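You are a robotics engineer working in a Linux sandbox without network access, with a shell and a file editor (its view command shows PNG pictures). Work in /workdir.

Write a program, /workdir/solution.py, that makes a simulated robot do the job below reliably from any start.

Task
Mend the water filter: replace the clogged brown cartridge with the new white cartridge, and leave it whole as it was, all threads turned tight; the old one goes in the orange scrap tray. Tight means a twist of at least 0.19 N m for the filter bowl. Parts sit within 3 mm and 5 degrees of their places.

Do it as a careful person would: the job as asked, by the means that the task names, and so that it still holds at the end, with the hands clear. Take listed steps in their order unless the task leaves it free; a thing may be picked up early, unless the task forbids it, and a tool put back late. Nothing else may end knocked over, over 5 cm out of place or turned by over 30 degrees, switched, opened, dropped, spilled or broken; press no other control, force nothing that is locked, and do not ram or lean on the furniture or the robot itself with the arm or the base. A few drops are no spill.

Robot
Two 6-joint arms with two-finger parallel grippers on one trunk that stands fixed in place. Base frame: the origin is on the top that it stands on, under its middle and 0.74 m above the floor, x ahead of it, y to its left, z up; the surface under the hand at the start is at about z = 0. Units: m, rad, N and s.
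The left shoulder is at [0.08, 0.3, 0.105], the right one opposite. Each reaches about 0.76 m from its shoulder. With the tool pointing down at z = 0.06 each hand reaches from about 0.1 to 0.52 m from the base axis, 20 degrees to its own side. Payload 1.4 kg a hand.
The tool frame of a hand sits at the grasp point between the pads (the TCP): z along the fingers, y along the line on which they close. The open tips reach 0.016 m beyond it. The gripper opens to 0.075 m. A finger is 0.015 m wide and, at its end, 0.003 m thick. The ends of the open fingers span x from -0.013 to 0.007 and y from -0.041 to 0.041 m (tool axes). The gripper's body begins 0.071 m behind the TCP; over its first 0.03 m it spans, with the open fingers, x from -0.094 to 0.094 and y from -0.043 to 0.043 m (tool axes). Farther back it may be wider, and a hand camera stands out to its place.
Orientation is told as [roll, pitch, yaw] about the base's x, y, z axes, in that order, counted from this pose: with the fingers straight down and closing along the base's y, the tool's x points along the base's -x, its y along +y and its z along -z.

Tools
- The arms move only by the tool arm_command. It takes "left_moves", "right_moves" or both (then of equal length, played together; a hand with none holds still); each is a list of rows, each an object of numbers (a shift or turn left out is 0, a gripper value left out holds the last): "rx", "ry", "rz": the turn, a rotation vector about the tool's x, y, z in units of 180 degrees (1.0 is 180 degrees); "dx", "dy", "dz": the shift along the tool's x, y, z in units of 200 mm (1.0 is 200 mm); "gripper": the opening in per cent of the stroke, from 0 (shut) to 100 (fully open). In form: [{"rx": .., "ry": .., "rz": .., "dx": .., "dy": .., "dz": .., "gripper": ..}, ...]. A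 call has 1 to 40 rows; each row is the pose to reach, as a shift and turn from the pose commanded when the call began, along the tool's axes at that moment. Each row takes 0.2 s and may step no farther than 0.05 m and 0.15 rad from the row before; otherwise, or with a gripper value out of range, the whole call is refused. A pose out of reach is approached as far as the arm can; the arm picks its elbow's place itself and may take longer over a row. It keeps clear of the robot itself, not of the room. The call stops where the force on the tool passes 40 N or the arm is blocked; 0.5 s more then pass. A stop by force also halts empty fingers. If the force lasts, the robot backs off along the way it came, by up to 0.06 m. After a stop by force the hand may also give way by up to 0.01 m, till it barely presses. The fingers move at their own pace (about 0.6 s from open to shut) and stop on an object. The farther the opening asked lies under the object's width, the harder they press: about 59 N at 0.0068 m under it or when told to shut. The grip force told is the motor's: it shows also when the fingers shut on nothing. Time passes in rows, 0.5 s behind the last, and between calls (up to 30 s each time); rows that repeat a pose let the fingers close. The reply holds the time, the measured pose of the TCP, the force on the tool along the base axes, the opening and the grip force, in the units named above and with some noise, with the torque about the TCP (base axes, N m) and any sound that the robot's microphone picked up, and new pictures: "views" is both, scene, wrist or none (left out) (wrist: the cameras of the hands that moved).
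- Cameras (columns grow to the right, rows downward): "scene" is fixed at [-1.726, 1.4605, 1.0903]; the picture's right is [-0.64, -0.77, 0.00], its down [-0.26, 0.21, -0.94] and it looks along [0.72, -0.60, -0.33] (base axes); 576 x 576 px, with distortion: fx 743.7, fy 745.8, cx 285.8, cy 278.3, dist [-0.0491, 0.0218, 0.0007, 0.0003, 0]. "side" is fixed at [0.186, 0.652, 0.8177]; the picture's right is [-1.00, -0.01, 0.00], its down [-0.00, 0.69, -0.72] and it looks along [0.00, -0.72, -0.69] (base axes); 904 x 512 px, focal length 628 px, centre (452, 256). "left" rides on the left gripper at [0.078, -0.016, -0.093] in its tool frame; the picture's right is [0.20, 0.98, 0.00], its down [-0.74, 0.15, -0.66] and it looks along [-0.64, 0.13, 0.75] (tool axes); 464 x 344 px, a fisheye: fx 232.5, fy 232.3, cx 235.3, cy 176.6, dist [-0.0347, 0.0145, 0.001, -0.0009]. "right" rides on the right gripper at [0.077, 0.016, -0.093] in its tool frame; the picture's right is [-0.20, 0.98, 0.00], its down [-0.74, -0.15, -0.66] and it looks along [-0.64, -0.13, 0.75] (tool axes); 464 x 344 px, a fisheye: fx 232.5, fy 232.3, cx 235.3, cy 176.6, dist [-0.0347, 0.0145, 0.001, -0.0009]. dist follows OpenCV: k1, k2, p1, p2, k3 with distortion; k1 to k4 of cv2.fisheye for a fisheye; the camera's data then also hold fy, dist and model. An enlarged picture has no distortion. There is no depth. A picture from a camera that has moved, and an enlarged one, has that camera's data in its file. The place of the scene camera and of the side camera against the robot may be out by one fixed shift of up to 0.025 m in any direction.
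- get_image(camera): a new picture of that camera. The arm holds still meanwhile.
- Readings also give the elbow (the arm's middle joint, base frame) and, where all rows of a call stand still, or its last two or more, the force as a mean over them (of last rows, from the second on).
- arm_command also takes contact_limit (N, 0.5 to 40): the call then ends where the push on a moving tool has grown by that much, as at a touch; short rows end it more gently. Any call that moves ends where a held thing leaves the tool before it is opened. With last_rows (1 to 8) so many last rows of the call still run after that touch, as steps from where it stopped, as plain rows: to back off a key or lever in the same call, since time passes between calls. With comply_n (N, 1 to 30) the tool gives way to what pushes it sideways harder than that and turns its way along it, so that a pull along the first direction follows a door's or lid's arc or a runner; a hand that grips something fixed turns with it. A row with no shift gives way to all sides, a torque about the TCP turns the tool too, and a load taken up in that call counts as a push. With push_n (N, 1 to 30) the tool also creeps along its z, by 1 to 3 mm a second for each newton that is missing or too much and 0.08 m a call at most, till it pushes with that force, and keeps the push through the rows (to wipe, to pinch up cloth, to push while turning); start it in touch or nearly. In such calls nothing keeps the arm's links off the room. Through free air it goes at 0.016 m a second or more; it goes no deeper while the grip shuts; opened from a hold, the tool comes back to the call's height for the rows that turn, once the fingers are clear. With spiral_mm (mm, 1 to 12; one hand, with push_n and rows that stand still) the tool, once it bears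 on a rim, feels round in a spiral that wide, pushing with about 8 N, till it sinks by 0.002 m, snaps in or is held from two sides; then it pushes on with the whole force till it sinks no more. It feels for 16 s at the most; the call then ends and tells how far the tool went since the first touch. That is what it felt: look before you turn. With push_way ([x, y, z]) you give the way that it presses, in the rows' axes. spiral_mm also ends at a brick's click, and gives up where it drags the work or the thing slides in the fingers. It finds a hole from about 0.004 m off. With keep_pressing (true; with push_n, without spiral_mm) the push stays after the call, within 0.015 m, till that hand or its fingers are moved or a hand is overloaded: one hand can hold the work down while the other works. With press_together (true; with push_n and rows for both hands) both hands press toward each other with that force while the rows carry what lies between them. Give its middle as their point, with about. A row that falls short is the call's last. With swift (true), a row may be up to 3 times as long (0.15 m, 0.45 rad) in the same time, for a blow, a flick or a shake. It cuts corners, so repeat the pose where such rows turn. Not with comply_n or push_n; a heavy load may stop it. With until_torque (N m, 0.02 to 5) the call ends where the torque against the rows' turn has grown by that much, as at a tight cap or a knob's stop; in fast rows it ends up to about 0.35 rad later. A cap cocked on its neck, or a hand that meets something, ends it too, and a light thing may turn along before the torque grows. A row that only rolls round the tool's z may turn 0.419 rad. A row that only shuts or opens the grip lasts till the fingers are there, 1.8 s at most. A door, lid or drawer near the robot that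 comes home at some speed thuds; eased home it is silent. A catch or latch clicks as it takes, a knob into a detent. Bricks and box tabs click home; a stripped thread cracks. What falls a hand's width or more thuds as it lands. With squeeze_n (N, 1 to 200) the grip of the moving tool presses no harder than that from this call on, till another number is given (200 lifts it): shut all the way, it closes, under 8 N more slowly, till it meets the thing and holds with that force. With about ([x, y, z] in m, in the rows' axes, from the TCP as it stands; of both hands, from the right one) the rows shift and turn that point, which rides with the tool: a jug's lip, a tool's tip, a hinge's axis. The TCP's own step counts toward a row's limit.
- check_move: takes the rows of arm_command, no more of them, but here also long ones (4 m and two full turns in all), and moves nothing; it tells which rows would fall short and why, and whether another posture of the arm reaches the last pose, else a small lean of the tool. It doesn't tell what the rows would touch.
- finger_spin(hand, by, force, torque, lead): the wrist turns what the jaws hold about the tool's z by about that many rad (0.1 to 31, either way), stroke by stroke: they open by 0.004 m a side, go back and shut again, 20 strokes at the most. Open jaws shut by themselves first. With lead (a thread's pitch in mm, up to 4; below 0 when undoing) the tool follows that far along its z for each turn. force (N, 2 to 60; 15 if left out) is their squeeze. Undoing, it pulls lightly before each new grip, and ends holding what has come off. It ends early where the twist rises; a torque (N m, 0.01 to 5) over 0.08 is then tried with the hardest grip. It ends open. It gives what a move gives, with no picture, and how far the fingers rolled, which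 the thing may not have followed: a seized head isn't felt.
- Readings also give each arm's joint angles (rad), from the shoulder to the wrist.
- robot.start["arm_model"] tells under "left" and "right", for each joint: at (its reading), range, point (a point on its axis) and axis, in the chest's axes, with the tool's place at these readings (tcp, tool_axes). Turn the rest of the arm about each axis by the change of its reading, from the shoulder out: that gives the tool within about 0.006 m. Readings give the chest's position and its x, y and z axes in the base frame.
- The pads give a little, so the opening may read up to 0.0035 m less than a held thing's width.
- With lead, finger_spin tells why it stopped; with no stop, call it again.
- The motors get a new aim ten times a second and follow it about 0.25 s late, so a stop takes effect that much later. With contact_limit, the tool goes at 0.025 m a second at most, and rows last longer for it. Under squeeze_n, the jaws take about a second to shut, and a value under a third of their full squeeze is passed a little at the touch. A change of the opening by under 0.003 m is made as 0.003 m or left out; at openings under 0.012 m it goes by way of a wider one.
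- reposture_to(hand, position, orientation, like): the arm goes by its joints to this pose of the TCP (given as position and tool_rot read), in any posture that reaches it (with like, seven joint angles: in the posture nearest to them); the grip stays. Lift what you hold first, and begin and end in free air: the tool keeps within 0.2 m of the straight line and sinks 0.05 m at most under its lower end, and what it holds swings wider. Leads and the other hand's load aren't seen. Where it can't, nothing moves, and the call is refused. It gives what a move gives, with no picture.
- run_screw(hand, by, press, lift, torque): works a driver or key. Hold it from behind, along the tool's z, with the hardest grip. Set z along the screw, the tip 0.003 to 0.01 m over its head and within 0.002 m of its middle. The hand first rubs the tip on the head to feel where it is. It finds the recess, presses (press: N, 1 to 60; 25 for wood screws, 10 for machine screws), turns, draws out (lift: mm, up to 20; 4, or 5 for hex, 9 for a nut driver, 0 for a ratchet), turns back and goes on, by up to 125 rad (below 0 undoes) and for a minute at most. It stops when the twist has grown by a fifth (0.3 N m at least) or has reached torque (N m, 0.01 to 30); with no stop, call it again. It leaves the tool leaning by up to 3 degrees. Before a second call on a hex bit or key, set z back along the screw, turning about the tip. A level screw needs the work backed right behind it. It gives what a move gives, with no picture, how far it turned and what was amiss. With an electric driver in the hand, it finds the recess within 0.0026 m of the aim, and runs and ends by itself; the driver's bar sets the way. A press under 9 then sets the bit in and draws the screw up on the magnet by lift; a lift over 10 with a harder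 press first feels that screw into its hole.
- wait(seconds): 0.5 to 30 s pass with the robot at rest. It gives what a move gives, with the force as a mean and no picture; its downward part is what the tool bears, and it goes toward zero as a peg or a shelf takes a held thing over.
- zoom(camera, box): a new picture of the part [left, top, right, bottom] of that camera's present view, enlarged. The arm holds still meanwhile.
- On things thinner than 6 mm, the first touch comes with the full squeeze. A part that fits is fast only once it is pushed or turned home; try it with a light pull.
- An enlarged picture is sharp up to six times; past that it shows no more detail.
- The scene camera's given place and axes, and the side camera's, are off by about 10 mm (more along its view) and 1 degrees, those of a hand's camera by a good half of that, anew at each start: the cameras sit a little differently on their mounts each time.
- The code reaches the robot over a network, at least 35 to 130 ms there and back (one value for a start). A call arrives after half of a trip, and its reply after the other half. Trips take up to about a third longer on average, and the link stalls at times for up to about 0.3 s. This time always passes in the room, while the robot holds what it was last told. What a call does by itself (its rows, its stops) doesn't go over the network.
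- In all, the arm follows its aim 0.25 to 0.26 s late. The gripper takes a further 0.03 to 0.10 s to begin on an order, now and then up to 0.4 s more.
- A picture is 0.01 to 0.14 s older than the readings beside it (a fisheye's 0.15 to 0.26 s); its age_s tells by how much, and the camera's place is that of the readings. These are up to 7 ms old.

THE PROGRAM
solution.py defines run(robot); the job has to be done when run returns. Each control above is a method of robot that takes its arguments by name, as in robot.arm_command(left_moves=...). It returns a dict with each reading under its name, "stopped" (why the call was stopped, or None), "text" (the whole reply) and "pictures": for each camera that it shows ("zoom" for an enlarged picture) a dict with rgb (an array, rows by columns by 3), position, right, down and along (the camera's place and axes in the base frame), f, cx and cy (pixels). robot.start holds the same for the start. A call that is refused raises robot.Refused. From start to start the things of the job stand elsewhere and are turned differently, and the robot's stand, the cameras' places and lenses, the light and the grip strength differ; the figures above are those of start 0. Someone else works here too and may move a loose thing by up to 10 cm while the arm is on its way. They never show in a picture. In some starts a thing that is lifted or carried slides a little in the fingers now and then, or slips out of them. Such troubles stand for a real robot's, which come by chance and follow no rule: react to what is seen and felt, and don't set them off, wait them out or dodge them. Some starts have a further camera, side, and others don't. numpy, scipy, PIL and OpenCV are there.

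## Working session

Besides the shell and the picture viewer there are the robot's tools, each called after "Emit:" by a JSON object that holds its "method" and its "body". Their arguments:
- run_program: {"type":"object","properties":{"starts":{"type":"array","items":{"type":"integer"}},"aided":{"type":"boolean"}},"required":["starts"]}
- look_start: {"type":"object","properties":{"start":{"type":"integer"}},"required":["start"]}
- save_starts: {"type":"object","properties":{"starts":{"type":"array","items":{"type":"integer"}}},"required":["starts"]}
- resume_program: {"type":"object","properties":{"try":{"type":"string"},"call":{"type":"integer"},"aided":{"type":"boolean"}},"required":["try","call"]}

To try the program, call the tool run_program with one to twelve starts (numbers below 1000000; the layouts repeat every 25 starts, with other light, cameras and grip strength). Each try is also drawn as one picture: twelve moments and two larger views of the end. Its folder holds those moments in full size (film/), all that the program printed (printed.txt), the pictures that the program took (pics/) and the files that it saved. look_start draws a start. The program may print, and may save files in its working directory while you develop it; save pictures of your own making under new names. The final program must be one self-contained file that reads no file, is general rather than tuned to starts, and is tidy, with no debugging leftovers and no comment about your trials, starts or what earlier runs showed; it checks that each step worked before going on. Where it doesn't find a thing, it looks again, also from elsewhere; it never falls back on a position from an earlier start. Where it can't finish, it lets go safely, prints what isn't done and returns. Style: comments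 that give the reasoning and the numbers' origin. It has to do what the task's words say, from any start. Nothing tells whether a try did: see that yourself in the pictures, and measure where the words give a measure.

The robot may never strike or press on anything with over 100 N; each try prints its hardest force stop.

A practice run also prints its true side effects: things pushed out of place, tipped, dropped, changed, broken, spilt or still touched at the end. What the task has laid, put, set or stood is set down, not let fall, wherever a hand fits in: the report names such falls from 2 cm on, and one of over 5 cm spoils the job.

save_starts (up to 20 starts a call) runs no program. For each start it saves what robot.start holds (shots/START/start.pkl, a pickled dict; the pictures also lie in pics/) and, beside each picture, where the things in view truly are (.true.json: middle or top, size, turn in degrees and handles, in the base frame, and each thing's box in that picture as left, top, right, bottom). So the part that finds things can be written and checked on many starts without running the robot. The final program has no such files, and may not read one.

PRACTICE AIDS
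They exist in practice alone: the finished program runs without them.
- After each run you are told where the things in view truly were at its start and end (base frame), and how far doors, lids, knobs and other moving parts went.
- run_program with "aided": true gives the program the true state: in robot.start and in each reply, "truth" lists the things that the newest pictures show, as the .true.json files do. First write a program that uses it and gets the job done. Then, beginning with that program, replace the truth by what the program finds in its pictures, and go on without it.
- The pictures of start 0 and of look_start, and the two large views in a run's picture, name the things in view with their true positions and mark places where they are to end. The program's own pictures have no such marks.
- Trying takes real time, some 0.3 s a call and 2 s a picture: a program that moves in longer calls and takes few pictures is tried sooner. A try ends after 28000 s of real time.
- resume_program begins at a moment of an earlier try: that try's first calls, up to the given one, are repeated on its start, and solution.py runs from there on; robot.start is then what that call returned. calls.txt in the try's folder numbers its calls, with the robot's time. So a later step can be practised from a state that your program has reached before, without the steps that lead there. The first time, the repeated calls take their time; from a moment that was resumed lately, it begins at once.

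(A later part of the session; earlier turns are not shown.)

```bash
cd /workdir && cat src/p1.py src/p2.py
```

```text
"""Mend the water filter: swap the clogged brown cartridge for the white one.

From the bottom up the filter is: a base bolted to the table, the brown
cartridge, a mesh, the resin cartridge, a mesh, the carbon cartridge, the green
strainer, and over them all the screwed-on bowl. Each part has a spigot on top
and a socket below. A cartridge sits loose on its spigot; the meshes and the
strainer are push fits, so each comes up with the cartridge under it.

The arms' readings are a centimetre out, and the spigots allow about 2 mm. So
the readings only steer short moves: before every grasp and every fit the hand's
own camera measures the parts against the fingers and against each other.

Units are m, rad and N. A pose is a pair (position, rotation matrix).
"""
import itertools
from collections import namedtuple

import cv2
import numpy as np
from scipy.sparse.csgraph import dijkstra
from scipy.spatial import ConvexHull
from scipy.spatial.distance import cdist
from scipy.spatial.transform import Rotation


class Trouble(Exception):
    """A step did not work out."""


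class Blocked(Trouble):
    """An arm finds no clear way to where it should go."""


# ---------------------------------------------------------------- geometry

UP = np.array([0.0, 0.0, 1.0])
LEVEL = np.eye(3)
DOWN = np.diag([-1.0, 1.0, -1.0])  # the tool's axes with the fingers straight down
DEG = np.pi / 180
norm = np.linalg.norm


def rot(vector):
    vector = np.asarray(vector, float)
    return Rotation.from_rotvec(vector.reshape(-1, 3)).as_matrix().reshape(vector.shape + (3,))


def rotvec(R):
    return Rotation.from_matrix(R).as_rotvec()


def yawed(angle):
    return rot(np.multiply.outer(angle, UP))


def heading(angle):
    return np.stack([np.cos(angle), np.sin(angle), 0 * angle], -1)


def bearing(vector):
    return np.arctan2(vector[..., 1], vector[..., 0])


def leaning(yaw, tilt):
    """The tool with its fingers tilted from straight down toward the heading yaw."""
    return yawed(yaw) @ rot(np.multiply.outer(tilt, [0, -1, 0])) @ DOWN


def swing(a, b):
    """The shortest rotation vector that turns the unit vector a into b."""
    axis = np.cross(a, b)
    return axis * np.arctan2(norm(axis), a @ b) / (norm(axis) + 1e-12)


def compose(a, b):
    """Pose b, given in the axes of pose a (or of many poses a), in the outer axes."""
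    return a[0] + a[1] @ b[0], a[1] @ b[1]


def inverse(a):
    return -a[1].T @ a[0], a[1].T


def shifted(pose, by):
    return pose[0] + by, pose[1]


def backed(pose, distance):
    """The tool drawn back along its fingers."""
    return pose[0] - distance * pose[1][..., 2], pose[1]


def raised(pose, height):
    """A thing moved along its own axis."""
    return backed(pose, -height)


def mated(slot, seat, R):
    """The tool's pose, near the orientation R, that puts slot (in tool axes) on seat, axis to axis."""
    R = rot(swing(R @ slot[1][:, 2], seat[1][:, 2])) @ R
    return seat[0] - R @ slot[0], R


def arc(pose, axis, angle, step):
    """Poses that swing about the z of the pose axis."""
    turns = rot(np.outer(np.linspace(0, angle, int(abs(angle) / step) + 2), axis[1][:, 2]))
    return list(zip(axis[0] + turns @ (pose[0] - axis[0]), turns @ pose[1]))


def bent(poses, by):
    """The same path, shifted little by little until it ends that much aside."""
    return [shifted(pose, by * share) for pose, share in zip(poses, np.linspace(0, 1, len(poses)))]


def circle(radius, z, n=12):
    return radius * heading(np.arange(n) * 2 * np.pi / n) + z * UP


def between(a, b, n):
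    """n poses in even steps from a to b, without a itself."""
    turn = rotvec(b[1] @ a[1].T)
    return [(a[0] + (b[0] - a[0]) * k / n, rot(turn * k / n) @ a[1]) for k in range(1, n + 1)]


# -------------------------------------------------------------- kinematics
# Lengths and joint ranges are those of robot.start["arm_model"].

UPPER_ARM, FOREARM, ELBOW_KINK = 0.264, 0.2522, 0.2403
SHOULDER_OUT, SHOULDER_UP, WRIST_LINK = 0.02, 0.105, 0.074
WRIST = np.array([-0.044, 0.0, -0.167])  # where the last two axes cross, in tool axes
JOINT_LOW = np.array([-2.58, -1.53, 0.04, -1.53, -1.53, -2.05])
JOINT_HIGH = np.array([2.58, 2.05, 3.05, 1.53, 1.53, 2.05])


def solve_arm(foot, p, R):
    """Joint angles for tool poses, how far they are inside their ranges, and the arm's corners."""
    wrist = p + R @ WRIST
    azimuth = bearing(wrist - foot)
    out, across = heading(azimuth), heading(azimuth + np.pi / 2)
    x, z = R[..., 0], R[..., 2]
    pitch = np.arctan2((z * out).sum(-1), z[..., 2]) % (2 * np.pi)
    side = np.arcsin(np.clip((z * across).sum(-1), -1, 1))
    link = np.sin(pitch)[..., None] * out + np.cos(pitch)[..., None] * UP
    back = np.cross(across, link)
    roll = np.arctan2((np.cross(back, x) * z).sum(-1), (back * x).sum(-1))
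    shoulder, knuckle = foot + SHOULDER_OUT * out + SHOULDER_UP * UP, wrist - WRIST_LINK * link
    span = knuckle - shoulder
    length = norm(span, axis=-1)
    bend = np.arccos(np.clip((length**2 - UPPER_ARM**2 - FOREARM**2) / (2 * UPPER_ARM * FOREARM), -1, 1))
    lift = np.arctan2((span * out).sum(-1), span[..., 2]) - np.arctan2(
        FOREARM * np.sin(bend), UPPER_ARM + FOREARM * np.cos(bend))
    q = np.stack([azimuth, lift, bend + ELBOW_KINK, pitch - lift - bend - ELBOW_KINK, side, roll], -1)
    # A stretched elbow or a wrist over the foot's axis needs wide swings for small steps.
    room = np.minimum.reduce([np.minimum(q - JOINT_LOW, JOINT_HIGH - q).min(-1), 5 * (0.515 - length),
                              10 * (((wrist - foot) * out).sum(-1) - 0.05)])
    elbow = shoulder + UPPER_ARM * (np.sin(lift)[..., None] * out + np.cos(lift)[..., None] * UP)
    return q, room, (shoulder, elbow, knuckle, wrist, back)


def tool_at(foot, q):
    """The tool's poses at these joint angles."""
    azimuth, lift, bend, wrist_pitch, side, roll = np.moveaxis(q, -1, 0)[..., None]
    out, across = heading(azimuth[..., 0]), heading(azimuth[..., 0] + np.pi / 2)
    upper, fore, link = (np.sin(angle) * out + np.cos(angle) * UP
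                         for angle in (lift, lift + bend - ELBOW_KINK, lift + bend + wrist_pitch))
    wrist = foot + SHOULDER_OUT * out + SHOULDER_UP * UP + UPPER_ARM * upper + FOREARM * fore + WRIST_LINK * link
    z, back = np.cos(side) * link + np.sin(side) * across, np.cross(across, link)
    x = np.cos(roll) * back + np.sin(roll) * np.cross(z, back)
    R = np.stack([x, np.cross(z, x), z], -1)
    return wrist - R @ WRIST, R


# --------------------------------------------------------------- obstacles
# An obstacle is a function that gives each point's distance from it.

def post(centre, radius, top):
    def distance(X):
        out, over = norm(X[..., :2] - centre[:2], axis=-1) - radius, X[..., 2] - top
        return np.hypot(np.maximum(out, 0), np.maximum(over, 0)) + np.minimum(np.maximum(out, over), 0)
    return distance


def convex(pose, faces):
    """A body bounded by faces (normal, offset) in its own axes."""
    normals = np.array([n for n, _ in faces], float)
    offsets = np.array([d for _, d in faces])
    return lambda X: ((X - pose[0]) @ pose[1] @ normals.T - offsets).max(-1)


def block(pose, half_x, half_y, top):
    def distance(X):
        local = (X - pose[0]) @ pose[1]
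        beyond = np.concatenate([abs(local[..., :2]), local[..., 2:]], -1) - [half_x, half_y, top]
        return norm(np.maximum(beyond, 0), axis=-1) + np.minimum(beyond.max(-1), 0)
    return distance


def rod(a, b, radius):
    def distance(X):
        along = ((X - a) * (b - a)).sum(-1) / ((b - a)**2).sum(-1)
        return norm(X - a - np.clip(along, 0, 1)[..., None] * (b - a), axis=-1) - radius
    return distance


def balls(centres, radii):
    return lambda X: (cdist(X.reshape(-1, 3), centres) - radii).min(-1).reshape(X.shape[:-1])


def fixtures():
    """The table and the robot's own mast, which leans back from a round foot at the origin."""
    return {"table": lambda X: X[..., 2],
            "mast foot": post(np.zeros(3), 0.04, 0.085),
            "mast": rod(np.array([0.01, 0, 0.06]), np.array([-0.145, 0, 0.6]), 0.021)}


def unseen(foot):
    """What has to be reckoned with before the first look, on either side, around an arm's foot.

    From 0.2 out, things may stand that are as tall as the leaflet. And where the robot
    stands across a corner of the table, the wall passes as near behind the foot, at 45 degrees.
    """
    def distance(X):
        x, y = X[..., 0] - foot[0], abs(X[..., 1]) - abs(foot[1])
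        return np.minimum(np.maximum(X[..., 2] - 0.27, 0.2 - np.hypot(x, y)), 0.2 + (x - y) / np.sqrt(2))
    return distance


# The hand as balls (x, y, z, radius) in tool axes, sized from pictures of it and from
# the robot's description. A finger's y counts from its inner face.
FINGER_BALLS = np.array([[1, 2, 10, 7], [-6, 4, -8, 12], [-22, 6, -24, 12], [0, 10, -32, 14],
                         [-42, 12, -46, 17], [-2, 15, -55, 18], [-70, 12, -66, 15]]) / 1000
PALM_BALLS = np.array([[x, y, -89, 18] for x in (-78, -44, -10) for y in (-32, 0, 32)]
                      + [[-44, 0, -125, 36], [30, 0, -100, 12], [55, 0, -100, 12]]) / 1000
CAMERA_BALL = np.array([0.087, 0.018, -0.11, 0.02])  # on the right hand; mirrored on the left


# -------------------------------------------------------------------- arms

FULL_OPENING = 0.075
OUT_OF_REACH = "out of reach"  # the robot's words for a row that fell short
DRAG = np.array([0.13, 0.16, 0.13, 0.5, 0.45, 0.5]) * DEG  # two thirds of the lag that friction gives each joint
LEVER = np.array([0.3, 0.3, 0.3, 0.24, 0.17, 0.12])  # about how far the hand moves per radian of each joint


def camera_pose(picture):
    axes = np.transpose([picture[name] for name in ("right", "down", "along")])
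    return np.array(picture["position"], float), Rotation.from_matrix(axes).as_matrix()


class Arm:
    """One arm: its readings, its shape, and moves that check their own outcome."""

    def __init__(self, robot, side, room):
        self.robot, self.side, self.room = robot, side, room
        self.mirror = np.array([1, 1 if side == "right" else -1, 1])
        self.foot = np.array(robot.start["arm_model"][side]["point"][0]) * [1, 1, 0]
        self.base = block((self.foot, LEVEL), 0.032, 0.105, 0.056)  # as check_move has it
        self.other = None
        self.held = None  # the pile in the fingers, with its pose in tool axes
        self.hold = self.stance = None  # how it was taken, and how it seemed to lean as it stood
        self.way_out = None  # where to draw back to while the hand is at work on something
        self.rest = self.look_pose(-30, 0, 0.3)  # with the elbow over the foot, out of the other hand's way
        self.failed = []  # joint angles at which something went wrong
        self.table_tint = None
        self.note(robot.start)
        # The camera's pose in tool axes, as the robot gives it and as measured.
        self.given_camera = self.camera = compose(inverse(self.pose), camera_pose(robot.start["pictures"][side]))
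        self.aim = self.pose  # the commanded pose; the soft joints rest a few mm off it

    def note(self, reply):
        def read(name):
            return np.array(reply[f"{self.side}_{name}"], float)
        self.pose = read("position"), Rotation.from_euler("xyz", read("tool_rot")).as_matrix() @ DOWN
        self.force, self.torque, self.gap = read("ft_force"), read("torque"), float(read("finger_gap"))

    def misses(self, pile):
        """Whether the fingers have shut too far to be holding a pile."""
        return self.gap < 2 * pile.reach - 0.012

    def shed(self, part):
        """Notes that this part, the lowest of the load, is gone."""
        self.held = Pile(self.held.parts[1:], raised(self.held.pose, part.height))
        self.hold = Hold(self.hold.height - part.height, self.hold.tilt)

    def underside(self):
        """The pose, in tool axes, of the side on which the load is set down: the one that faces from the palm."""
        return self.held.pose if self.held.pose[1][2, 2] < 0 else compose(self.held.pose, UPSIDE_DOWN)

    def slide(self):
        """How far the load has slid down since it was taken."""
        p, R = self.underside()
        return (PINCH - p) @ R[:, 2] - self.hold.height

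    def azimuth(self, point):
        return bearing(point - self.foot)

    def body(self, p, R, opening=None):
        """Balls that cover the arm at these poses: 13 for the links, then palm, fingers and load.

        With an opening, the hand is taken to be empty and that far open.
        """
        _, room, (shoulder, elbow, knuckle, wrist, back) = solve_arm(self.foot, p, R)
        links = [shoulder + (elbow - shoulder) * t for t in np.linspace(0, 1, 6)]
        links += [elbow + (knuckle - elbow) * t for t in np.linspace(0.2, 1, 5)] + [wrist, wrist - 0.06 * back]
        radii = [0.05] + [0.035] * 4 + [0.045] + [0.03] * 4 + [0.04, 0.036, 0.036]
        finger = FINGER_BALLS + [0, (opening or self.gap) / 2, 0, 0]
        hand = np.vstack([PALM_BALLS, CAMERA_BALL * [*self.mirror, 1], finger, finger * [1, -1, 1, 1]]
                         + ([self.held.balls()] if self.held and not opening else []))
        centres = p[..., None, :] + hand[:, :3] @ np.swapaxes(R, -1, -2)
        return np.concatenate([np.stack(links, -2), centres], -2), np.r_[radii, hand[:, 3]], room

    def clearance(self, p, R, target=None, opening=None):
        """Least distance from anything at each pose; the end of a joint's range counts as near.

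        With a target, the poses are those of some later work on it: the hand may meet
        it, the fingers may come near the table, and the other arm will be at rest.
        """
        centres, radii, room = self.body(p, R, opening)
        hand, fingers = 13, 14 + len(PALM_BALLS)
        other = self.other.body(*self.other.rest, FULL_OPENING) if target else self.other.body(*self.other.pose)
        other[1][5] = 0.09  # the robot's own guard keeps this far from an elbow
        obstacles = {**self.room, "arm": balls(*other[:2]), "its base": self.other.base}
        least = 0.15 * (room - 0.03)
        for key, distance in obstacles.items():
            part = slice(1, hand if key is target else fingers if target and key == "table" else None)
            least = np.minimum(least, (distance(centres[..., part, :]) - radii[part]).min(-1))
        for own in (self.base, rod(centres[..., :1, :], centres[..., 5:6, :], 0.036)):
            least = np.minimum(least, (own(centres[..., hand:, :]) - radii[hand:]).min(-1))
        return least

    def look_pose(self, inward, roll, reach=0.26):
        """A pose high over everything: the leaflet is 0.265 m tall, and z = 0.33 needs this much tilt."""
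        azimuth, roll = np.array([inward, roll]) * self.mirror[1] * DEG
        return self.foot + reach * heading(azimuth) + 0.33 * UP, leaning(azimuth, 52 * DEG) @ yawed(roll)

    def rows(self, poses, gripper=None):
        rows, last = [], np.zeros(3)
        for pose in poses:
            shift, turn = compose(inverse(self.aim), pose)
            turn = rotvec(turn)
            # Past half a turn the vector has to go on growing, or the wrist would go back the other way.
            long_way = turn * (1 - 2 * np.pi / (norm(turn) + 1e-9))
            last = min(turn, long_way, key=lambda v: norm(v - last) + 1e-6 * norm(v))
            row = dict(zip(("dx", "dy", "dz", "rx", "ry", "rz"), np.r_[shift / 0.2, last / np.pi].tolist()))
            rows.append(row if gripper is None else dict(row, gripper=gripper))
        return rows

    def play(self, poses, gripper=None, **options):
        return play({self: poses}, gripper, **options)

    def reaches(self, poses):
        """Asks the robot, whose guard knows its shape better. The first rows may lead out of a tight spot."""
        picks = np.unique(np.linspace(min(2, len(poses) - 1), len(poses) - 1, 40).astype(int))
        reply = self.robot.check_move(**{self.side + "_moves": self.rows([poses[k] for k in picks])})
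        return "every row is in reach" in reply["text"]

    def line(self, pose, step=0.02, start=None):
        start = start or self.aim
        size = max(norm(pose[0] - start[0]), 0.2 * norm(rotvec(pose[1] @ start[1].T)))
        return between(start, pose, max(1, int(np.ceil(size / step))))

    def joints(self, pose):
        return solve_arm(self.foot, *pose)[0]

    def nudge(self, pose, step=0.01):
        """A short move in free air that allows for friction, so that the reading ends on pose.

        Any lag beyond friction's comes from a load or from a stop. Counting the aim anew leaves it in place.
        """
        now, goal = self.joints(self.pose), self.joints(pose)
        lag = np.clip(self.joints(self.aim) - now, -1.5 * DRAG, 1.5 * DRAG)
        self.aim = tool_at(self.foot, now + lag)
        lead = np.clip(lag + 3 * (goal - now), np.minimum(lag, -DRAG), np.maximum(lag, DRAG))
        aim = tool_at(self.foot, goal + lead)
        return self.play(self.line(aim, step) + [aim])

    def glide(self, pose, step=0.01):
        """Like nudge, where a stop means that something is in the way."""
        stopped = self.nudge(pose, step)
        if stopped:
            raise Trouble(f"the {self.side} hand was stopped: {stopped}")

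    def back_out(self):
        """Draws back from the work, as far as the joints allow."""
        way_out, self.way_out = self.way_out, None
        stopped = self.nudge(way_out)
        if stopped and stopped != OUT_OF_REACH:
            raise Trouble(f"the {self.side} hand was stopped as it drew back: {stopped}")

    def grip(self, opening, squeeze=200):
        self.play([self.aim], float(np.clip(opening / FULL_OPENING, 0, 1) * 100), squeeze_n=squeeze)

    def lean(self, R):
        """How far the load leans with the tool at these orientations."""
        return np.arccos(abs(R[..., 2, :] @ self.held.pose[1][:, 2]).clip(0, 1)) if self.held else 0

    def route(self, goal, margin, steepest, seed):
        """Poses from here to goal, along a roadmap of straight moves of the joints that favours open space."""
        rng, count = np.random.default_rng(seed), 500 * (seed + 1)
        ends = np.array([self.joints(self.aim), self.joints(goal)])
        azimuth = rng.uniform(ends[:, 0].min() - 0.5, ends[:, 0].max() + 0.5, count)
        p = self.foot + rng.uniform(0.14, 0.38, (count, 1)) * heading(azimuth) + rng.uniform(0.1, 0.38, (count, 1)) * UP
        yaw = azimuth + rng.normal(0, 0.8, count)
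        if steepest < 30 * DEG:
            R = yawed(yaw - bearing(goal[1][:, 1]) + np.pi / 2) @ goal[1]
        else:
            R = leaning(yaw, rng.uniform(0, 90 * DEG, count)) @ yawed(rng.normal(0, 0.6, count))
        free = (self.clearance(p, R) > 0.025) & (self.lean(R) < steepest)
        spread = solve_arm(self.foot, p, R)[0][free][:60 * (seed + 1)]
        near = np.repeat(ends, 80, 0) + rng.normal(size=(160, 6)) * rng.uniform(0.05, 0.3, (160, 1))

        def clearance(q):
            p, R = tool_at(self.foot, q)
            return np.where(self.lean(R) < steepest, self.clearance(p, R), -1)

        def toll(clear):
            return 1 + (np.maximum(0.05 - clear, 0) / 0.012)**2

        near = near[np.argsort(-clearance(near).reshape(2, 80))[:, :12] + [[0], [80]]].reshape(-1, 6)
        nodes = np.vstack([ends, near, spread])
        least = min(margin, clearance(ends).min() - 0.002)
        length = norm((nodes[:, None] - nodes) * LEVER, axis=-1) + 1e-6
        cost, checked = length + 0.03, set()  # what a move costs at least, until it has been checked
        while True:
            total, previous = dijkstra(np.where(np.isfinite(cost), cost, 0), indices=1, return_predecessors=True)
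            if not np.isfinite(total[0]):
                return None
            chain = [0]
            while chain[-1] != 1:
                chain.append(previous[chain[-1]])
            unchecked = [move for move in zip(chain, chain[1:]) if move not in checked]
            if not unchecked:
                break
            for i, j in unchecked:
                clear = clearance(np.linspace(nodes[i], nodes[j], int(length[i, j] / 0.015) + 2))
                cost[i, j] = cost[j, i] = (0.03 + length[i, j] * toll(clear).mean()) if clear.min() > least else np.inf
                checked |= {(i, j), (j, i)}
        q = np.vstack([np.linspace(nodes[i], nodes[j], int(length[i, j] / 0.004) + 2)[1:]
                       for i, j in zip(chain, chain[1:])])
        poses = [self.aim]
        for pose in zip(*tool_at(self.foot, q)):
            if len(self.line(pose, 0.022, poses[-1])) > 1:
                poses.append(pose)
        return poses[1:] + self.line(goal, 0.022, poses[-1])

    def travel(self, goal):
        """Takes a way that leaves room for the readings' error and keeps a load level, if there is one."""
        level = max(self.lean(self.aim[1]), self.lean(goal[1])) + 15 * DEG if self.held else np.pi
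        steep = level if self.held and CARBON in self.held.parts else np.pi  # it stands loose on its mesh
        for seed, (margin, steepest) in enumerate([(0.024, level), (0.012, level), (0.012, steep), (0.012, steep)]):
            poses = self.route(goal, margin, steepest, seed)
            if poses and self.reaches(poses):
                stopped = self.play(poses + [goal])
                if stopped:
                    raise Trouble(f"the {self.side} arm was stopped on its way: {stopped}")
                return
        self.failed.append(self.joints(goal))
        raise Blocked(f"the {self.side} arm finds no clear way")


def play(moves, gripper=None, **options):
    """Plays lists of poses on one or both arms. Returns why the robot stopped or fell short, or None."""
    count, robot = max(len(poses) for poses in moves.values()), next(iter(moves)).robot
    for first in range(0, count, 40):
        picks = range(first, min(first + 40, count))
        parts = {arm: [poses[min(k, len(poses) - 1)] for k in picks] for arm, poses in moves.items()}
        reply = robot.arm_command(**{arm.side + "_moves": arm.rows(poses, gripper) for arm, poses in parts.items()},
                                  **options)
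        stopped = reply["stopped"] or (OUT_OF_REACH if OUT_OF_REACH in reply["text"] else None)
        for arm, poses in parts.items():
            arm.note(reply)
            arm.other.note(reply)
            arm.aim = arm.pose if stopped else poses[-1]
        if stopped:
            return stopped
    return None


def pull(ways):
    """Each arm pulls its own way. Returns how far they have drawn apart."""
    starts = {arm: arm.pose[0] for arm in ways}
    play({arm: [shifted(arm.aim, way * by) for by in np.linspace(0.002, 0.03, 15)] for arm, way in ways.items()})
    play({arm: [arm.pose] for arm in ways})  # only with the strain off do the readings tell the distance
    return sum((arm.pose[0] - starts[arm]) @ way for arm, way in ways.items())


def rise(arm):
    """Poses from the start up to looking height, before anything is known of the table.

    The hand tilts late, unless its reach asks for it sooner, and its camera keeps over one
    spot. So it sweeps little space that it didn't fill at the start.
    """
    p, R = arm.aim
    azimuth, camera = arm.azimuth(p), CAMERA_BALL[:3] * [1, 0, 1]
    poses, spot = [arm.aim], p + R @ camera
    for z in np.linspace(p[2], 0.33, 16)[1:]:
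        tilts = np.linspace(np.interp(z, [0.17, 0.33], [0, 50]), 60, 40) * DEG
        turned = rot(-np.outer(tilts, heading(azimuth + np.pi / 2))) @ R
        places = (spot - turned @ camera) * [1, 1, 0] + z * UP
        k = np.argmax(solve_arm(arm.foot, places, turned)[1] > 0.06)
        poses += arm.line((places[k], turned[k]), 0.025, poses[-1])
    return poses[1:]
```

```bash
cd /workdir && cat src/p3.py src/p4.py
```

```text
# ------------------------------------------------------------------ shapes

class Shape:
    """The outline of a thing about its own z axis.

    Drums and open tubes (radius, bottom, top) hide what is behind them. Rings (radius, z), the
    two flanks of walls (radius, bottom, top) and straight lines (from, to) show as edges. So do
    the sides (from, to, height) of a plate: by their foot if they face the eye, else by their top.
    """

    def __init__(self, drums=(), rings=(), walls=(), lines=(), tubes=(), sides=()):
        self.drums, self.rings, self.walls = list(drums), list(rings), list(walls)
        self.lines, self.tubes, self.sides = list(lines), list(tubes), list(sides)

    def __add__(self, other):
        return Shape(**{kind: items + vars(other)[kind] for kind, items in vars(self).items()})

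    def raised(self, by):
        drums, walls, tubes = ([(radius, bottom + by, top + by) for radius, bottom, top in items]
                               for items in (self.drums, self.walls, self.tubes))
        return Shape(drums, [(radius, z + by) for radius, z in self.rings], walls,
                     [(a + by * UP, b + by * UP) for a, b in self.lines], tubes,
                     [(a + by * UP, b + by * UP, height) for a, b, height in self.sides])

    def edges(self, eye, step):
        """Points about step apart on the edges that show from eye, and the edges' directions there."""
        points, tangents, lines = [], [], list(self.lines)
        for radius, z in self.rings:
            ring = circle(radius, z, int(2 * np.pi * radius / step) + 6)
            points.append(ring)
            tangents.append(np.cross(UP, ring) / radius)
        for radius, bottom, top in self.walls:
            flank = np.arccos(min(radius / norm(eye[:2]), 1))
            for side in radius * heading(bearing(eye) + np.array([flank, -flank])):
                lines.append((side + bottom * UP, side + top * UP))
        for a, b, height in self.sides:
            lines.append(np.array([a, b]) + height * UP * (np.cross(b - a, UP) @ (eye - a) < 0))
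        for a, b in lines:
            n = int(norm(b - a) / step) + 1
            points.append(a + np.outer((np.arange(n) + 0.5) / n, b - a))
            tangents.append(np.tile((b - a) / norm(b - a), (n, 1)))
        points, tangents = np.vstack(points), np.vstack(tangents)
        shown = ~self.hides(points, eye)
        return points[shown], tangents[shown]

    def hides(self, points, eye):
        way, hidden = eye - points + 1e-9, np.zeros(len(points), bool)
        a, b, c = ((u[:, :2] * v[:, :2]).sum(1) for u, v in ((way, way), (points, way), (points, points)))
        for k, (radius, bottom, top) in enumerate(self.drums + self.tubes):  # each shrunk, not to hide its own edges
            root = np.sqrt(np.maximum(b * b - a * (c - (radius - 2e-4)**2), 0))
            near, far = (-root - b) / a, (root - b) / a
            caps = np.sort([(z - points[:, 2]) / way[:, 2] for z in (bottom + 1e-4, top - 1e-4)], 0).clip(0, 1)
            through = (k >= len(self.drums)) & (near < caps[0]) & (caps[1] < far)
            hidden |= (np.minimum(far, caps[1]) > np.maximum(near, caps[0])) & ~through
        return hidden


def drum(radius, bottom, top):
    return Shape([(radius, bottom, top)], [(radius, bottom), (radius, top)], [(radius, bottom, top)])


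def polygon(corners, closed=True):
    corners = np.array(corners, float)
    return Shape(lines=list(zip(corners, np.roll(corners, -1, 0)))[:None if closed else -1])


def rectangle(half_x, half_y, z):
    return np.array([[half_x, half_y, z], [-half_x, half_y, z], [-half_x, -half_y, z], [half_x, -half_y, z]])


# The right hand at full opening (x, y, z in mm, tool axes; the left is its mirror image), measured
# from its camera's pictures: the finger edges that always show, and the corners of a finger and the palm.
FINGER_EDGES = np.array([
    [(5, 37.7, 16), (-3, 37.3, 14.5)], [(5, -38.3, 15.6), (-3, -37.6, 14.3)],
    [(-5.1, 36.9, 13), (-44.9, 39, -36.1)], [(-5, -37.2, 13), (-45.1, -38.1, -36)],
    [(5.9, 40.3, 15), (8.2, 43.9, -11.9)], [(6.2, -40.7, 15), (8, -43.5, -12)],
    [(7.5, 45, -14), (-4.9, 68, -41.5)], [(7.3, -44.9, -14), (-3, -69.7, -40.7)]]) / 1000
FINGER_CORNERS = np.array([(7, 36.5, 17), (-4, 36.5, 16), (7, 42, 17), (-57, 37.5, -48), (15, 37.5, -66),
                           (-4, 71, -41), (-12, 74, -50), (8, 62, -70), (-60, 58, -70)]) / 1000
PALM_CORNERS = np.array(list(itertools.product((-96, 8), (-62, 62), (-68, -110)))) / 1000


# ------------------------------------------------------------------- views

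Sight = namedtuple("Sight", "pose match length")  # match: the share of the edges, that long in all, that fit


def evidence(*sights):
    """The length of edge that fits beyond chance, which gives a match of 0.45. Rival readings of a picture go by it."""
    return sum((sight.match - 0.45) * sight.length for sight in sights)


class View:
    """A hand camera's picture, placed by the arm's readings and the camera's measured mount."""

    def __init__(self, arm, picture):
        self.arm, self.rgb = arm, picture["rgb"]
        self.tool = compose(camera_pose(picture), inverse(arm.given_camera))
        self.eye, self.axes = compose(self.tool, arm.camera)
        self.focal = np.array([picture["f"], picture.get("fy", picture["f"])])
        self.centre, self.lens = np.array([picture["cx"], picture["cy"]]), np.r_[1, picture["dist"][:4]]
        finger = FINGER_CORNERS - [0, (FULL_OPENING - arm.gap) / 2, 0]
        self.hand = [ConvexHull(corners).equations for corners in (finger, finger * [1, -1, 1], PALM_CORNERS)]
        self.screens = []  # (shape, pose) of whatever else stands in the way
        # Logarithms make edges and colours the same in light and shade. Colour edges count double.
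        logs = np.log(self.rgb.astype(np.float32) + 25)
        self.soft = cv2.GaussianBlur(2 * logs - logs.mean(2, keepdims=True), (0, 0), 0.8)

    def project(self, X):
        local = (X - self.eye) @ self.axes
        off = norm(local[..., :2], axis=-1) + 1e-12
        angle = np.arctan2(off, local[..., 2])
        bent = angle * np.polyval(self.lens[::-1], np.minimum(angle**2, 2.5))
        return local[..., :2] * (bent / off)[..., None] * self.focal + self.centre

    def shows(self, X):
        """Which points are inside the picture, whose corners past 1.09 rad are black, and not hidden."""
        pixels = self.project(X)
        shown = ((pixels > 4) & (pixels < np.array(self.rgb.shape[1::-1]) - 5)).all(-1)
        shown &= norm((pixels - self.centre) / self.focal, axis=-1) < 1.07
        eye, local = ((Y - self.tool[0]) @ self.tool[1] for Y in (self.eye, X))
        for faces in self.hand:  # with a margin, or its strong edges would be taken for a faint one beside them
            rate = (local - eye) @ faces[:, :3].T
            crossing = (0.0015 - faces[:, :3] @ eye - faces[:, 3]) / (rate + 1e-12)
            shown &= np.where(rate < 0, crossing, 0).max(-1) > np.where(rate < 0, np.inf, crossing).min(-1)
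        for shape, (p, R) in self.screens:
            shown &= ~shape.hides((X - p) @ R, (self.eye - p) @ R)
        return shown

    def outline(self, shape, pose, pivot, step):
        """The shape's edges in the picture: pixels, normals, weights, and how they answer to its motion."""
        p, R = pose
        points, tangents = shape.edges((self.eye - p) @ R, step)
        X = p + points @ R.T
        shown = self.shows(X)
        X, tangents = X[shown], tangents[shown] @ R.T
        pixels = self.project(X)
        slopes = np.stack([(self.project(X + 1e-4 * axis) - pixels) / 1e-4 for axis in LEVEL], 2)
        along = np.einsum("nij,nj->ni", slopes, tangents)
        normals = along[:, ::-1] * [1, -1] / norm(along, axis=1)[:, None]
        across = np.einsum("ni,nij->nj", normals, slopes)
        weights = norm(along, axis=1) / norm(across, axis=1)  # an edge seen end-on counts for little
        return pixels, normals, weights, np.hstack([across, np.cross(X - p - R @ pivot, across)])

    def contrast(self, pixels, normals, reach):
        """Edge strength across each point, out to reach pixels either way."""
        lines = pixels[:, None] + np.arange(-reach - 1, reach + 2)[:, None] * normals[:, None]
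        total = 0
        for aside in (-2.5, -0.8, 0.8, 2.5):  # averaging along the edge mutes grain and speckle
            at = (lines + aside * (normals[:, ::-1] * [1, -1])[:, None]).astype(np.float32)
            total = total + cv2.remap(self.soft, at, None, cv2.INTER_LINEAR, borderMode=cv2.BORDER_REPLICATE)
        return norm(total[:, 2:] - total[:, :-2], axis=2) / 8

    def fit(self, shape, pose, spread, pivot=np.zeros(3), step=0.003):
        """Lays the shape on the picture's edges.

        The columns of spread are the likely errors of pose: a shift of pivot and a turn about it.
        """
        rng, moved, size = np.random.default_rng(0), np.zeros(spread.shape[1]), spread.shape[1]
        for stage, scale in enumerate((1, 0.3, 0, 0, 0, 0)):
            pixels, normals, weights, slopes = self.outline(shape, pose, pivot, step if scale else step / 2)
            if len(pixels) < 15:
                return Sight(pose, 0.0, 0.0)
            slopes, each = slopes @ spread, np.arange(len(pixels))
            if scale:  # a random search over the whole spread, on edges that are blurred less and less
                scatter = scale * np.sqrt((slopes**2).sum(1).mean())
                reach = int(3.2 * scatter) + 5
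                edges = self.contrast(pixels, normals, reach)
                edges /= edges + 0.05
                trials = rng.normal(size=(4000, size)) * scale
                for turn in range(7):
                    blur = max(1, scatter / 6 * 0.6**turn)
                    ridge = cv2.GaussianBlur(edges, (0, 1), blur) - cv2.GaussianBlur(edges, (0, 1), 3 * blur + 2)
                    ridge = np.pad(ridge / (ridge.std() + 1e-9), ((0, 0), (1, 1)))
                    at = np.rint(trials @ slopes.T).astype(int).clip(-reach - 1, reach + 1) + reach + 1
                    score = ridge[each, at] @ weights / weights.sum() - 0.015 * ((trials + moved)**2).sum(1)
                    best = trials[np.argsort(-score)[:40]]
                    jitter = rng.normal(size=(1000, size)) * rng.uniform(0.08, 0.4, (1000, 1)) * scale * 0.65**turn
                    trials = np.vstack([best, np.repeat(best, 25, 0) + jitter])
                change = best[0]
            else:  # then least squares on the nearest edge, with strays weighted down
                reach = max(3, 7 - stage)
                edges, steps = self.contrast(pixels, normals, reach), np.arange(-reach, reach + 1)
                k = np.argmax(edges * np.exp(-0.5 * (steps / reach)**2), 1).clip(1, 2 * reach - 1)
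                before, peak, after = (edges[each, k + d] for d in (-1, 0, 1))
                found = (peak >= np.maximum(before, after)) * weights * peak**2 / (peak**2 + 0.03**2)
                offsets = steps[k] + (0.5 * (before - after) / np.minimum(before - 2 * peak + after, -1e-6)).clip(-1, 1)
                change = np.zeros(size)
                for _ in range(5):
                    weighted = slopes.T * found / (1 + (offsets - slopes @ change)**2)**2 / 4
                    change = np.linalg.solve(weighted @ slopes + np.eye(size), weighted @ offsets - moved)
            moved, motion = moved + change, spread @ change
            R = rot(motion[3:]) @ pose[1]
            pose = pose[0] + motion[:3] + (pose[1] - R) @ pivot, R
        match = found @ (abs(offsets - slopes @ change) < 1.2) / weights.sum()
        return Sight(pose, float(match), float(weights.sum() * step / 2))

    def fit_widely(self, shape, pose, spread, pivot):
        """Drums also fit, less well, about 0.02 from their place. So a middling match is tried from all round."""
        sights = [self.fit(shape, pose, spread, pivot)]
        if sights[0].match < 0.7:
            sights += [self.fit(shape, shifted(pose, by), spread, pivot) for by in 0.018 * np.vstack([LEVEL, -LEVEL])]
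        return max(sights, key=evidence)


def likely(shift, turn, axes=LEVEL):
    """A spread for View.fit from standard errors along and about the given axes."""
    return np.kron(np.eye(2), axes) * np.r_[np.broadcast_to(shift, 3), np.broadcast_to(turn, 3)]


def first_sight(view, thing):
    """Fits a thing near its noted place. The readings lean by 2 to 6 degrees about the hand."""
    hand = compose(inverse(thing.pose), view.tool)[0]
    return view.fit_widely(thing.shape(), thing.pose, likely([0.012, 0.012, 0.007], [0.06, 0.06, 0.04]), hand)


def measure_mount(arm, picture):
    """The camera sits 5 to 20 mm and about 0.6 degrees off its given place; its own fingers show which way."""
    view = View(arm, picture)
    view.hand = []
    fingers = Shape(lines=FINGER_EDGES * arm.mirror)
    near, wider = (view.fit(fingers, view.tool, likely(shift, 0.01), arm.camera[0], 0.002) for shift in (0.005, 0.013))
    seen = wider if wider.match > near.match + 0.06 else near
    if seen.match > 0.75:
        arm.camera = compose(inverse(seen.pose), (view.eye, view.axes))


# ------------------------------------------------------------------ things
# Sizes are measured from pictures. A thing's z starts at its underside.
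# Each thing has a shape for View.fit, a pattern of (colour, points, weight) for scan,
# and a body for the arms to keep clear of.

Part = namedtuple("Part", "name radius height colour")
BASE = Part("base", 0.04, 0.042, "blue")
BROWN = Part("brown cartridge", 0.026, 0.025, "orange")
WHITE = Part("white cartridge", 0.026, 0.025, "white")
LOWER_MESH = Part("lower mesh", 0.0275, 0.01, "grey")
RESIN = Part("resin cartridge", 0.026, 0.025, "orange")
UPPER_MESH = Part("upper mesh", 0.0275, 0.01, "grey")
CARBON = Part("carbon cartridge", 0.026, 0.025, "grey")
STRAINER = Part("strainer", 0.0275, 0.0105, "green")
BOWL = Part("bowl", 0.034, 0.1455, "blue")
UPPER_PARTS = [RESIN, UPPER_MESH, CARBON, STRAINER]
CLOGGED = [BASE, BROWN, LOWER_MESH, *UPPER_PARTS, BOWL]
MENDED = [BASE, WHITE, LOWER_MESH, *UPPER_PARTS, BOWL]

SPIGOT = 0.007  # its height; it is 0.016 wide, with a 0.002 chamfer
BOWL_SEAT = 0.0345  # the tight bowl's rim over the table
BOWL_CAP = 0.1275  # the cap's top over the rim; the eight-sided knob stands on it
KNOB = 0.034  # across its flats
PITCH, THREAD = 0.002, 0.006  # the thread's pitch and length


def outline_of(part):
    if part is BASE:
        neck = Shape([(0.029, 0.0315, 0.0397)], [(0.0292, 0.0397)])
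        plate = Shape(sides=[(a, b, 0.0052) for a, b in polygon(rectangle(0.0847, 0.0546, 0)).lines])
        return plate + drum(0.0398, 0.0064, 0.0315) + neck
    if part is BOWL:  # clear between its blue collar and cap
        return Shape([(0.0335, 0, 0.012), (0.034, 0.1228, BOWL_CAP - 0.002), (0.017, BOWL_CAP, part.height)],
                     [(0.0306, 0.0117), (0.034, 0.1228), (0.0315, BOWL_CAP), (0.0176, part.height)],
                     [(0.0333, 0.012, 0.1228), (0.0176, BOWL_CAP, part.height)])
    return drum(part.radius, 0, part.height)


def border(half_x, half_y, z):
    corners = rectangle(half_x, half_y, z)
    return np.linspace(corners, np.roll(corners, -1, 0), 4, endpoint=False).reshape(-1, 3)


class Pile:
    """Parts that stand on one another: on the base, on the table or in a hand."""
    step = 0.003
    loose = THREAD  # how far a bowl on the base still has to be screwed down

    def __init__(self, parts, pose=None):
        self.parts, self.pose = list(parts), pose

    name = property(lambda self: "filter" if BASE in self.parts else self.parts[0].name)
    least_match = property(lambda self: 0.45 if BASE in self.parts else 0.5)  # the base's edges are blue on blue
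    turns = property(lambda self: np.arange(0, 180 if BASE in self.parts else 1, 15) * DEG)
    reach = property(lambda self: 0.085 if BASE in self.parts else max(part.radius for part in self.parts))
    top = property(lambda self: self.level(self.parts[-1]) + self.parts[-1].height)
    pivot = property(lambda self: self.top / 2 * UP)

    def level(self, part):
        if part is BOWL:
            return BOWL_SEAT + self.loose if BASE in self.parts else 0.0
        return sum(below.height for below in self.parts[:self.parts.index(part)])

    def foot_of(self, part):
        return self.pose[0] + self.level(part) * UP

    def shape(self):
        shape = sum((outline_of(part).raised(self.level(part)) for part in self.parts), Shape())
        if self.parts == [WHITE]:  # the shade round its foot makes it look this wide
            shape = drum(0.0265, 0, WHITE.height)
        if BOWL not in self.parts:
            return shape + Shape([(0.008, 0, 0.006)], [(0.004, SPIGOT)], [(0.008, 0, 0.005)]).raised(self.top)
        if BASE not in self.parts:
            return shape + Shape(rings=[(0.0335, 0)], walls=[(0.0335, 0, 0.012)])
        inside = Shape([(0.0275, BASE.height, 0.147)])  # seen through the bowl, its edges are too faint
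        return outline_of(BASE) + outline_of(BOWL).raised(self.level(BOWL)) + inside

    def screen(self):
        """What the pile hides when it is held. The bowl is clear but for its collar and its cap."""
        if BOWL in self.parts:
            return Shape([(0.035, 0.12, BOWL_CAP)], tubes=[(0.0345, -0.001, 0.013), (0.0295, -0.001, 0.013)])
        return Shape([(self.reach, 0, self.top)])

    def pattern(self):
        lid = self.parts[-1]
        top = circle(0.024, self.top - 0.02) if lid is BOWL else circle(0.017, self.top)
        if BASE in self.parts:
            return [(lid.colour, top, 0.4), ("blue", circle(0.032, 0.03), 0.2),
                    ("wood", border(0.07, 0.04, 0.006), -0.2), ("wood", border(0.1, 0.068, 0), 0.2)]
        return [(lid.colour, top, 0.6), ("wood", circle(self.reach + 0.017, min(self.top / 2, 0.012), 16), 0.4)]

    def body(self):
        centre = self.pose[0]
        pieces = [post(centre, 0.034, self.top - 0.018), post(centre, 0.018, self.top)] if BOWL in self.parts else [
            post(centre, 0.028, self.top), post(centre, 0.008, self.top + SPIGOT)]
        if BASE in self.parts:  # with its two pipe stubs and its plate
            pieces += [post(centre, 0.04, 0.034), block(self.pose, 0.067, 0.012, 0.032),
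                       block(self.pose, 0.085, 0.055, 0.008)]
        return lambda X: np.minimum.reduce([piece(X) for piece in pieces])

    def balls(self):
        """The pile as an arm's load."""
        levels = np.linspace(0.005, self.top - 0.003, int(self.top / 0.035) + 2)
        centres = np.vstack([circle(self.reach - 0.006, z, 8) for z in levels])
        return np.c_[self.pose[0] + centres @ self.pose[1].T, np.full(len(centres), 0.009)]


def wall_behind(base, leaflet):
    """The base is bolted square to the table, 0.45 from its edge on the leaflet's side; there the wall rises.

    It is taken to be 0.02 nearer, since the base's turn is only known to a few degrees.
    """
    back = base[1][:, 1] * np.sign((leaflet[0] - base[0]) @ base[1][:, 1])
    return lambda X: 0.43 - (X - base[0]) @ back


class Tray:
    name, parts, pose, step, least_match = "scrap tray", (), None, 0.003, 0.7
    turns, reach, floor, top = np.arange(0, 180, 10) * DEG, 0.08, 0.004, 0.028
    pivot = top * UP

    def shape(self):
        return polygon(rectangle(0.065, 0.055, self.top))

    def pattern(self):
        inside = np.vstack([border(0.056, 0.046, self.top), circle(0.025, self.top, 6)])
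        return [("orange", inside, 0.6), ("orange", border(0.076, 0.066, self.top), -0.4)]

    def body(self):
        return block(self.pose, 0.065, 0.055, self.top)


class Leaflet:
    """The instructions, a leaning board that is only in the way."""
    name, pose, step, least_match = "leaflet", None, 0.008, 0.75
    turns, pivot, reach = np.arange(0, 360, 8) * DEG, 0.1 * UP, 0.09
    corners = np.array([[-0.21, 0.028, 0.265], [-0.21, -0.097, 0], [0.21, -0.097, 0], [0.21, 0.028, 0.265]])

    def shape(self):
        return polygon(self.corners, closed=False)  # its top edge is lost against the wall

    def pattern(self):
        sides = np.linspace(self.corners[1:3], self.corners[::3], 9)[1:8:2] * [0.9, 1, 1]
        face = np.linspace(sides[:, 0], sides[:, 1], 9).reshape(-1, 3).round(4)
        before, beside = np.linspace([-0.2, -0.115, 0], [0.2, -0.115, 0], 9), rectangle(0.235, 0.015, 0) - [0, 0.085, 0]
        return [("print", face, 0.6), ("wood", np.vstack([before, beside]), 0.4)]

    def body(self):
        """A wedge, grown by 0.015 since it is only seen from afar."""
        front = np.array([0, -0.265, 0.125]) / 0.293
        back = np.array([0, 0.265, 0.069]) / 0.274
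        faces = [(front, 0.088), (back, 0.094), ((1, 0, 0), 0.21), ((-1, 0, 0), 0.21), (UP, 0.265), ((0, -1, 0), 0.097)]
        return convex(self.pose, [(normal, offset + 0.015) for normal, offset in faces])
```

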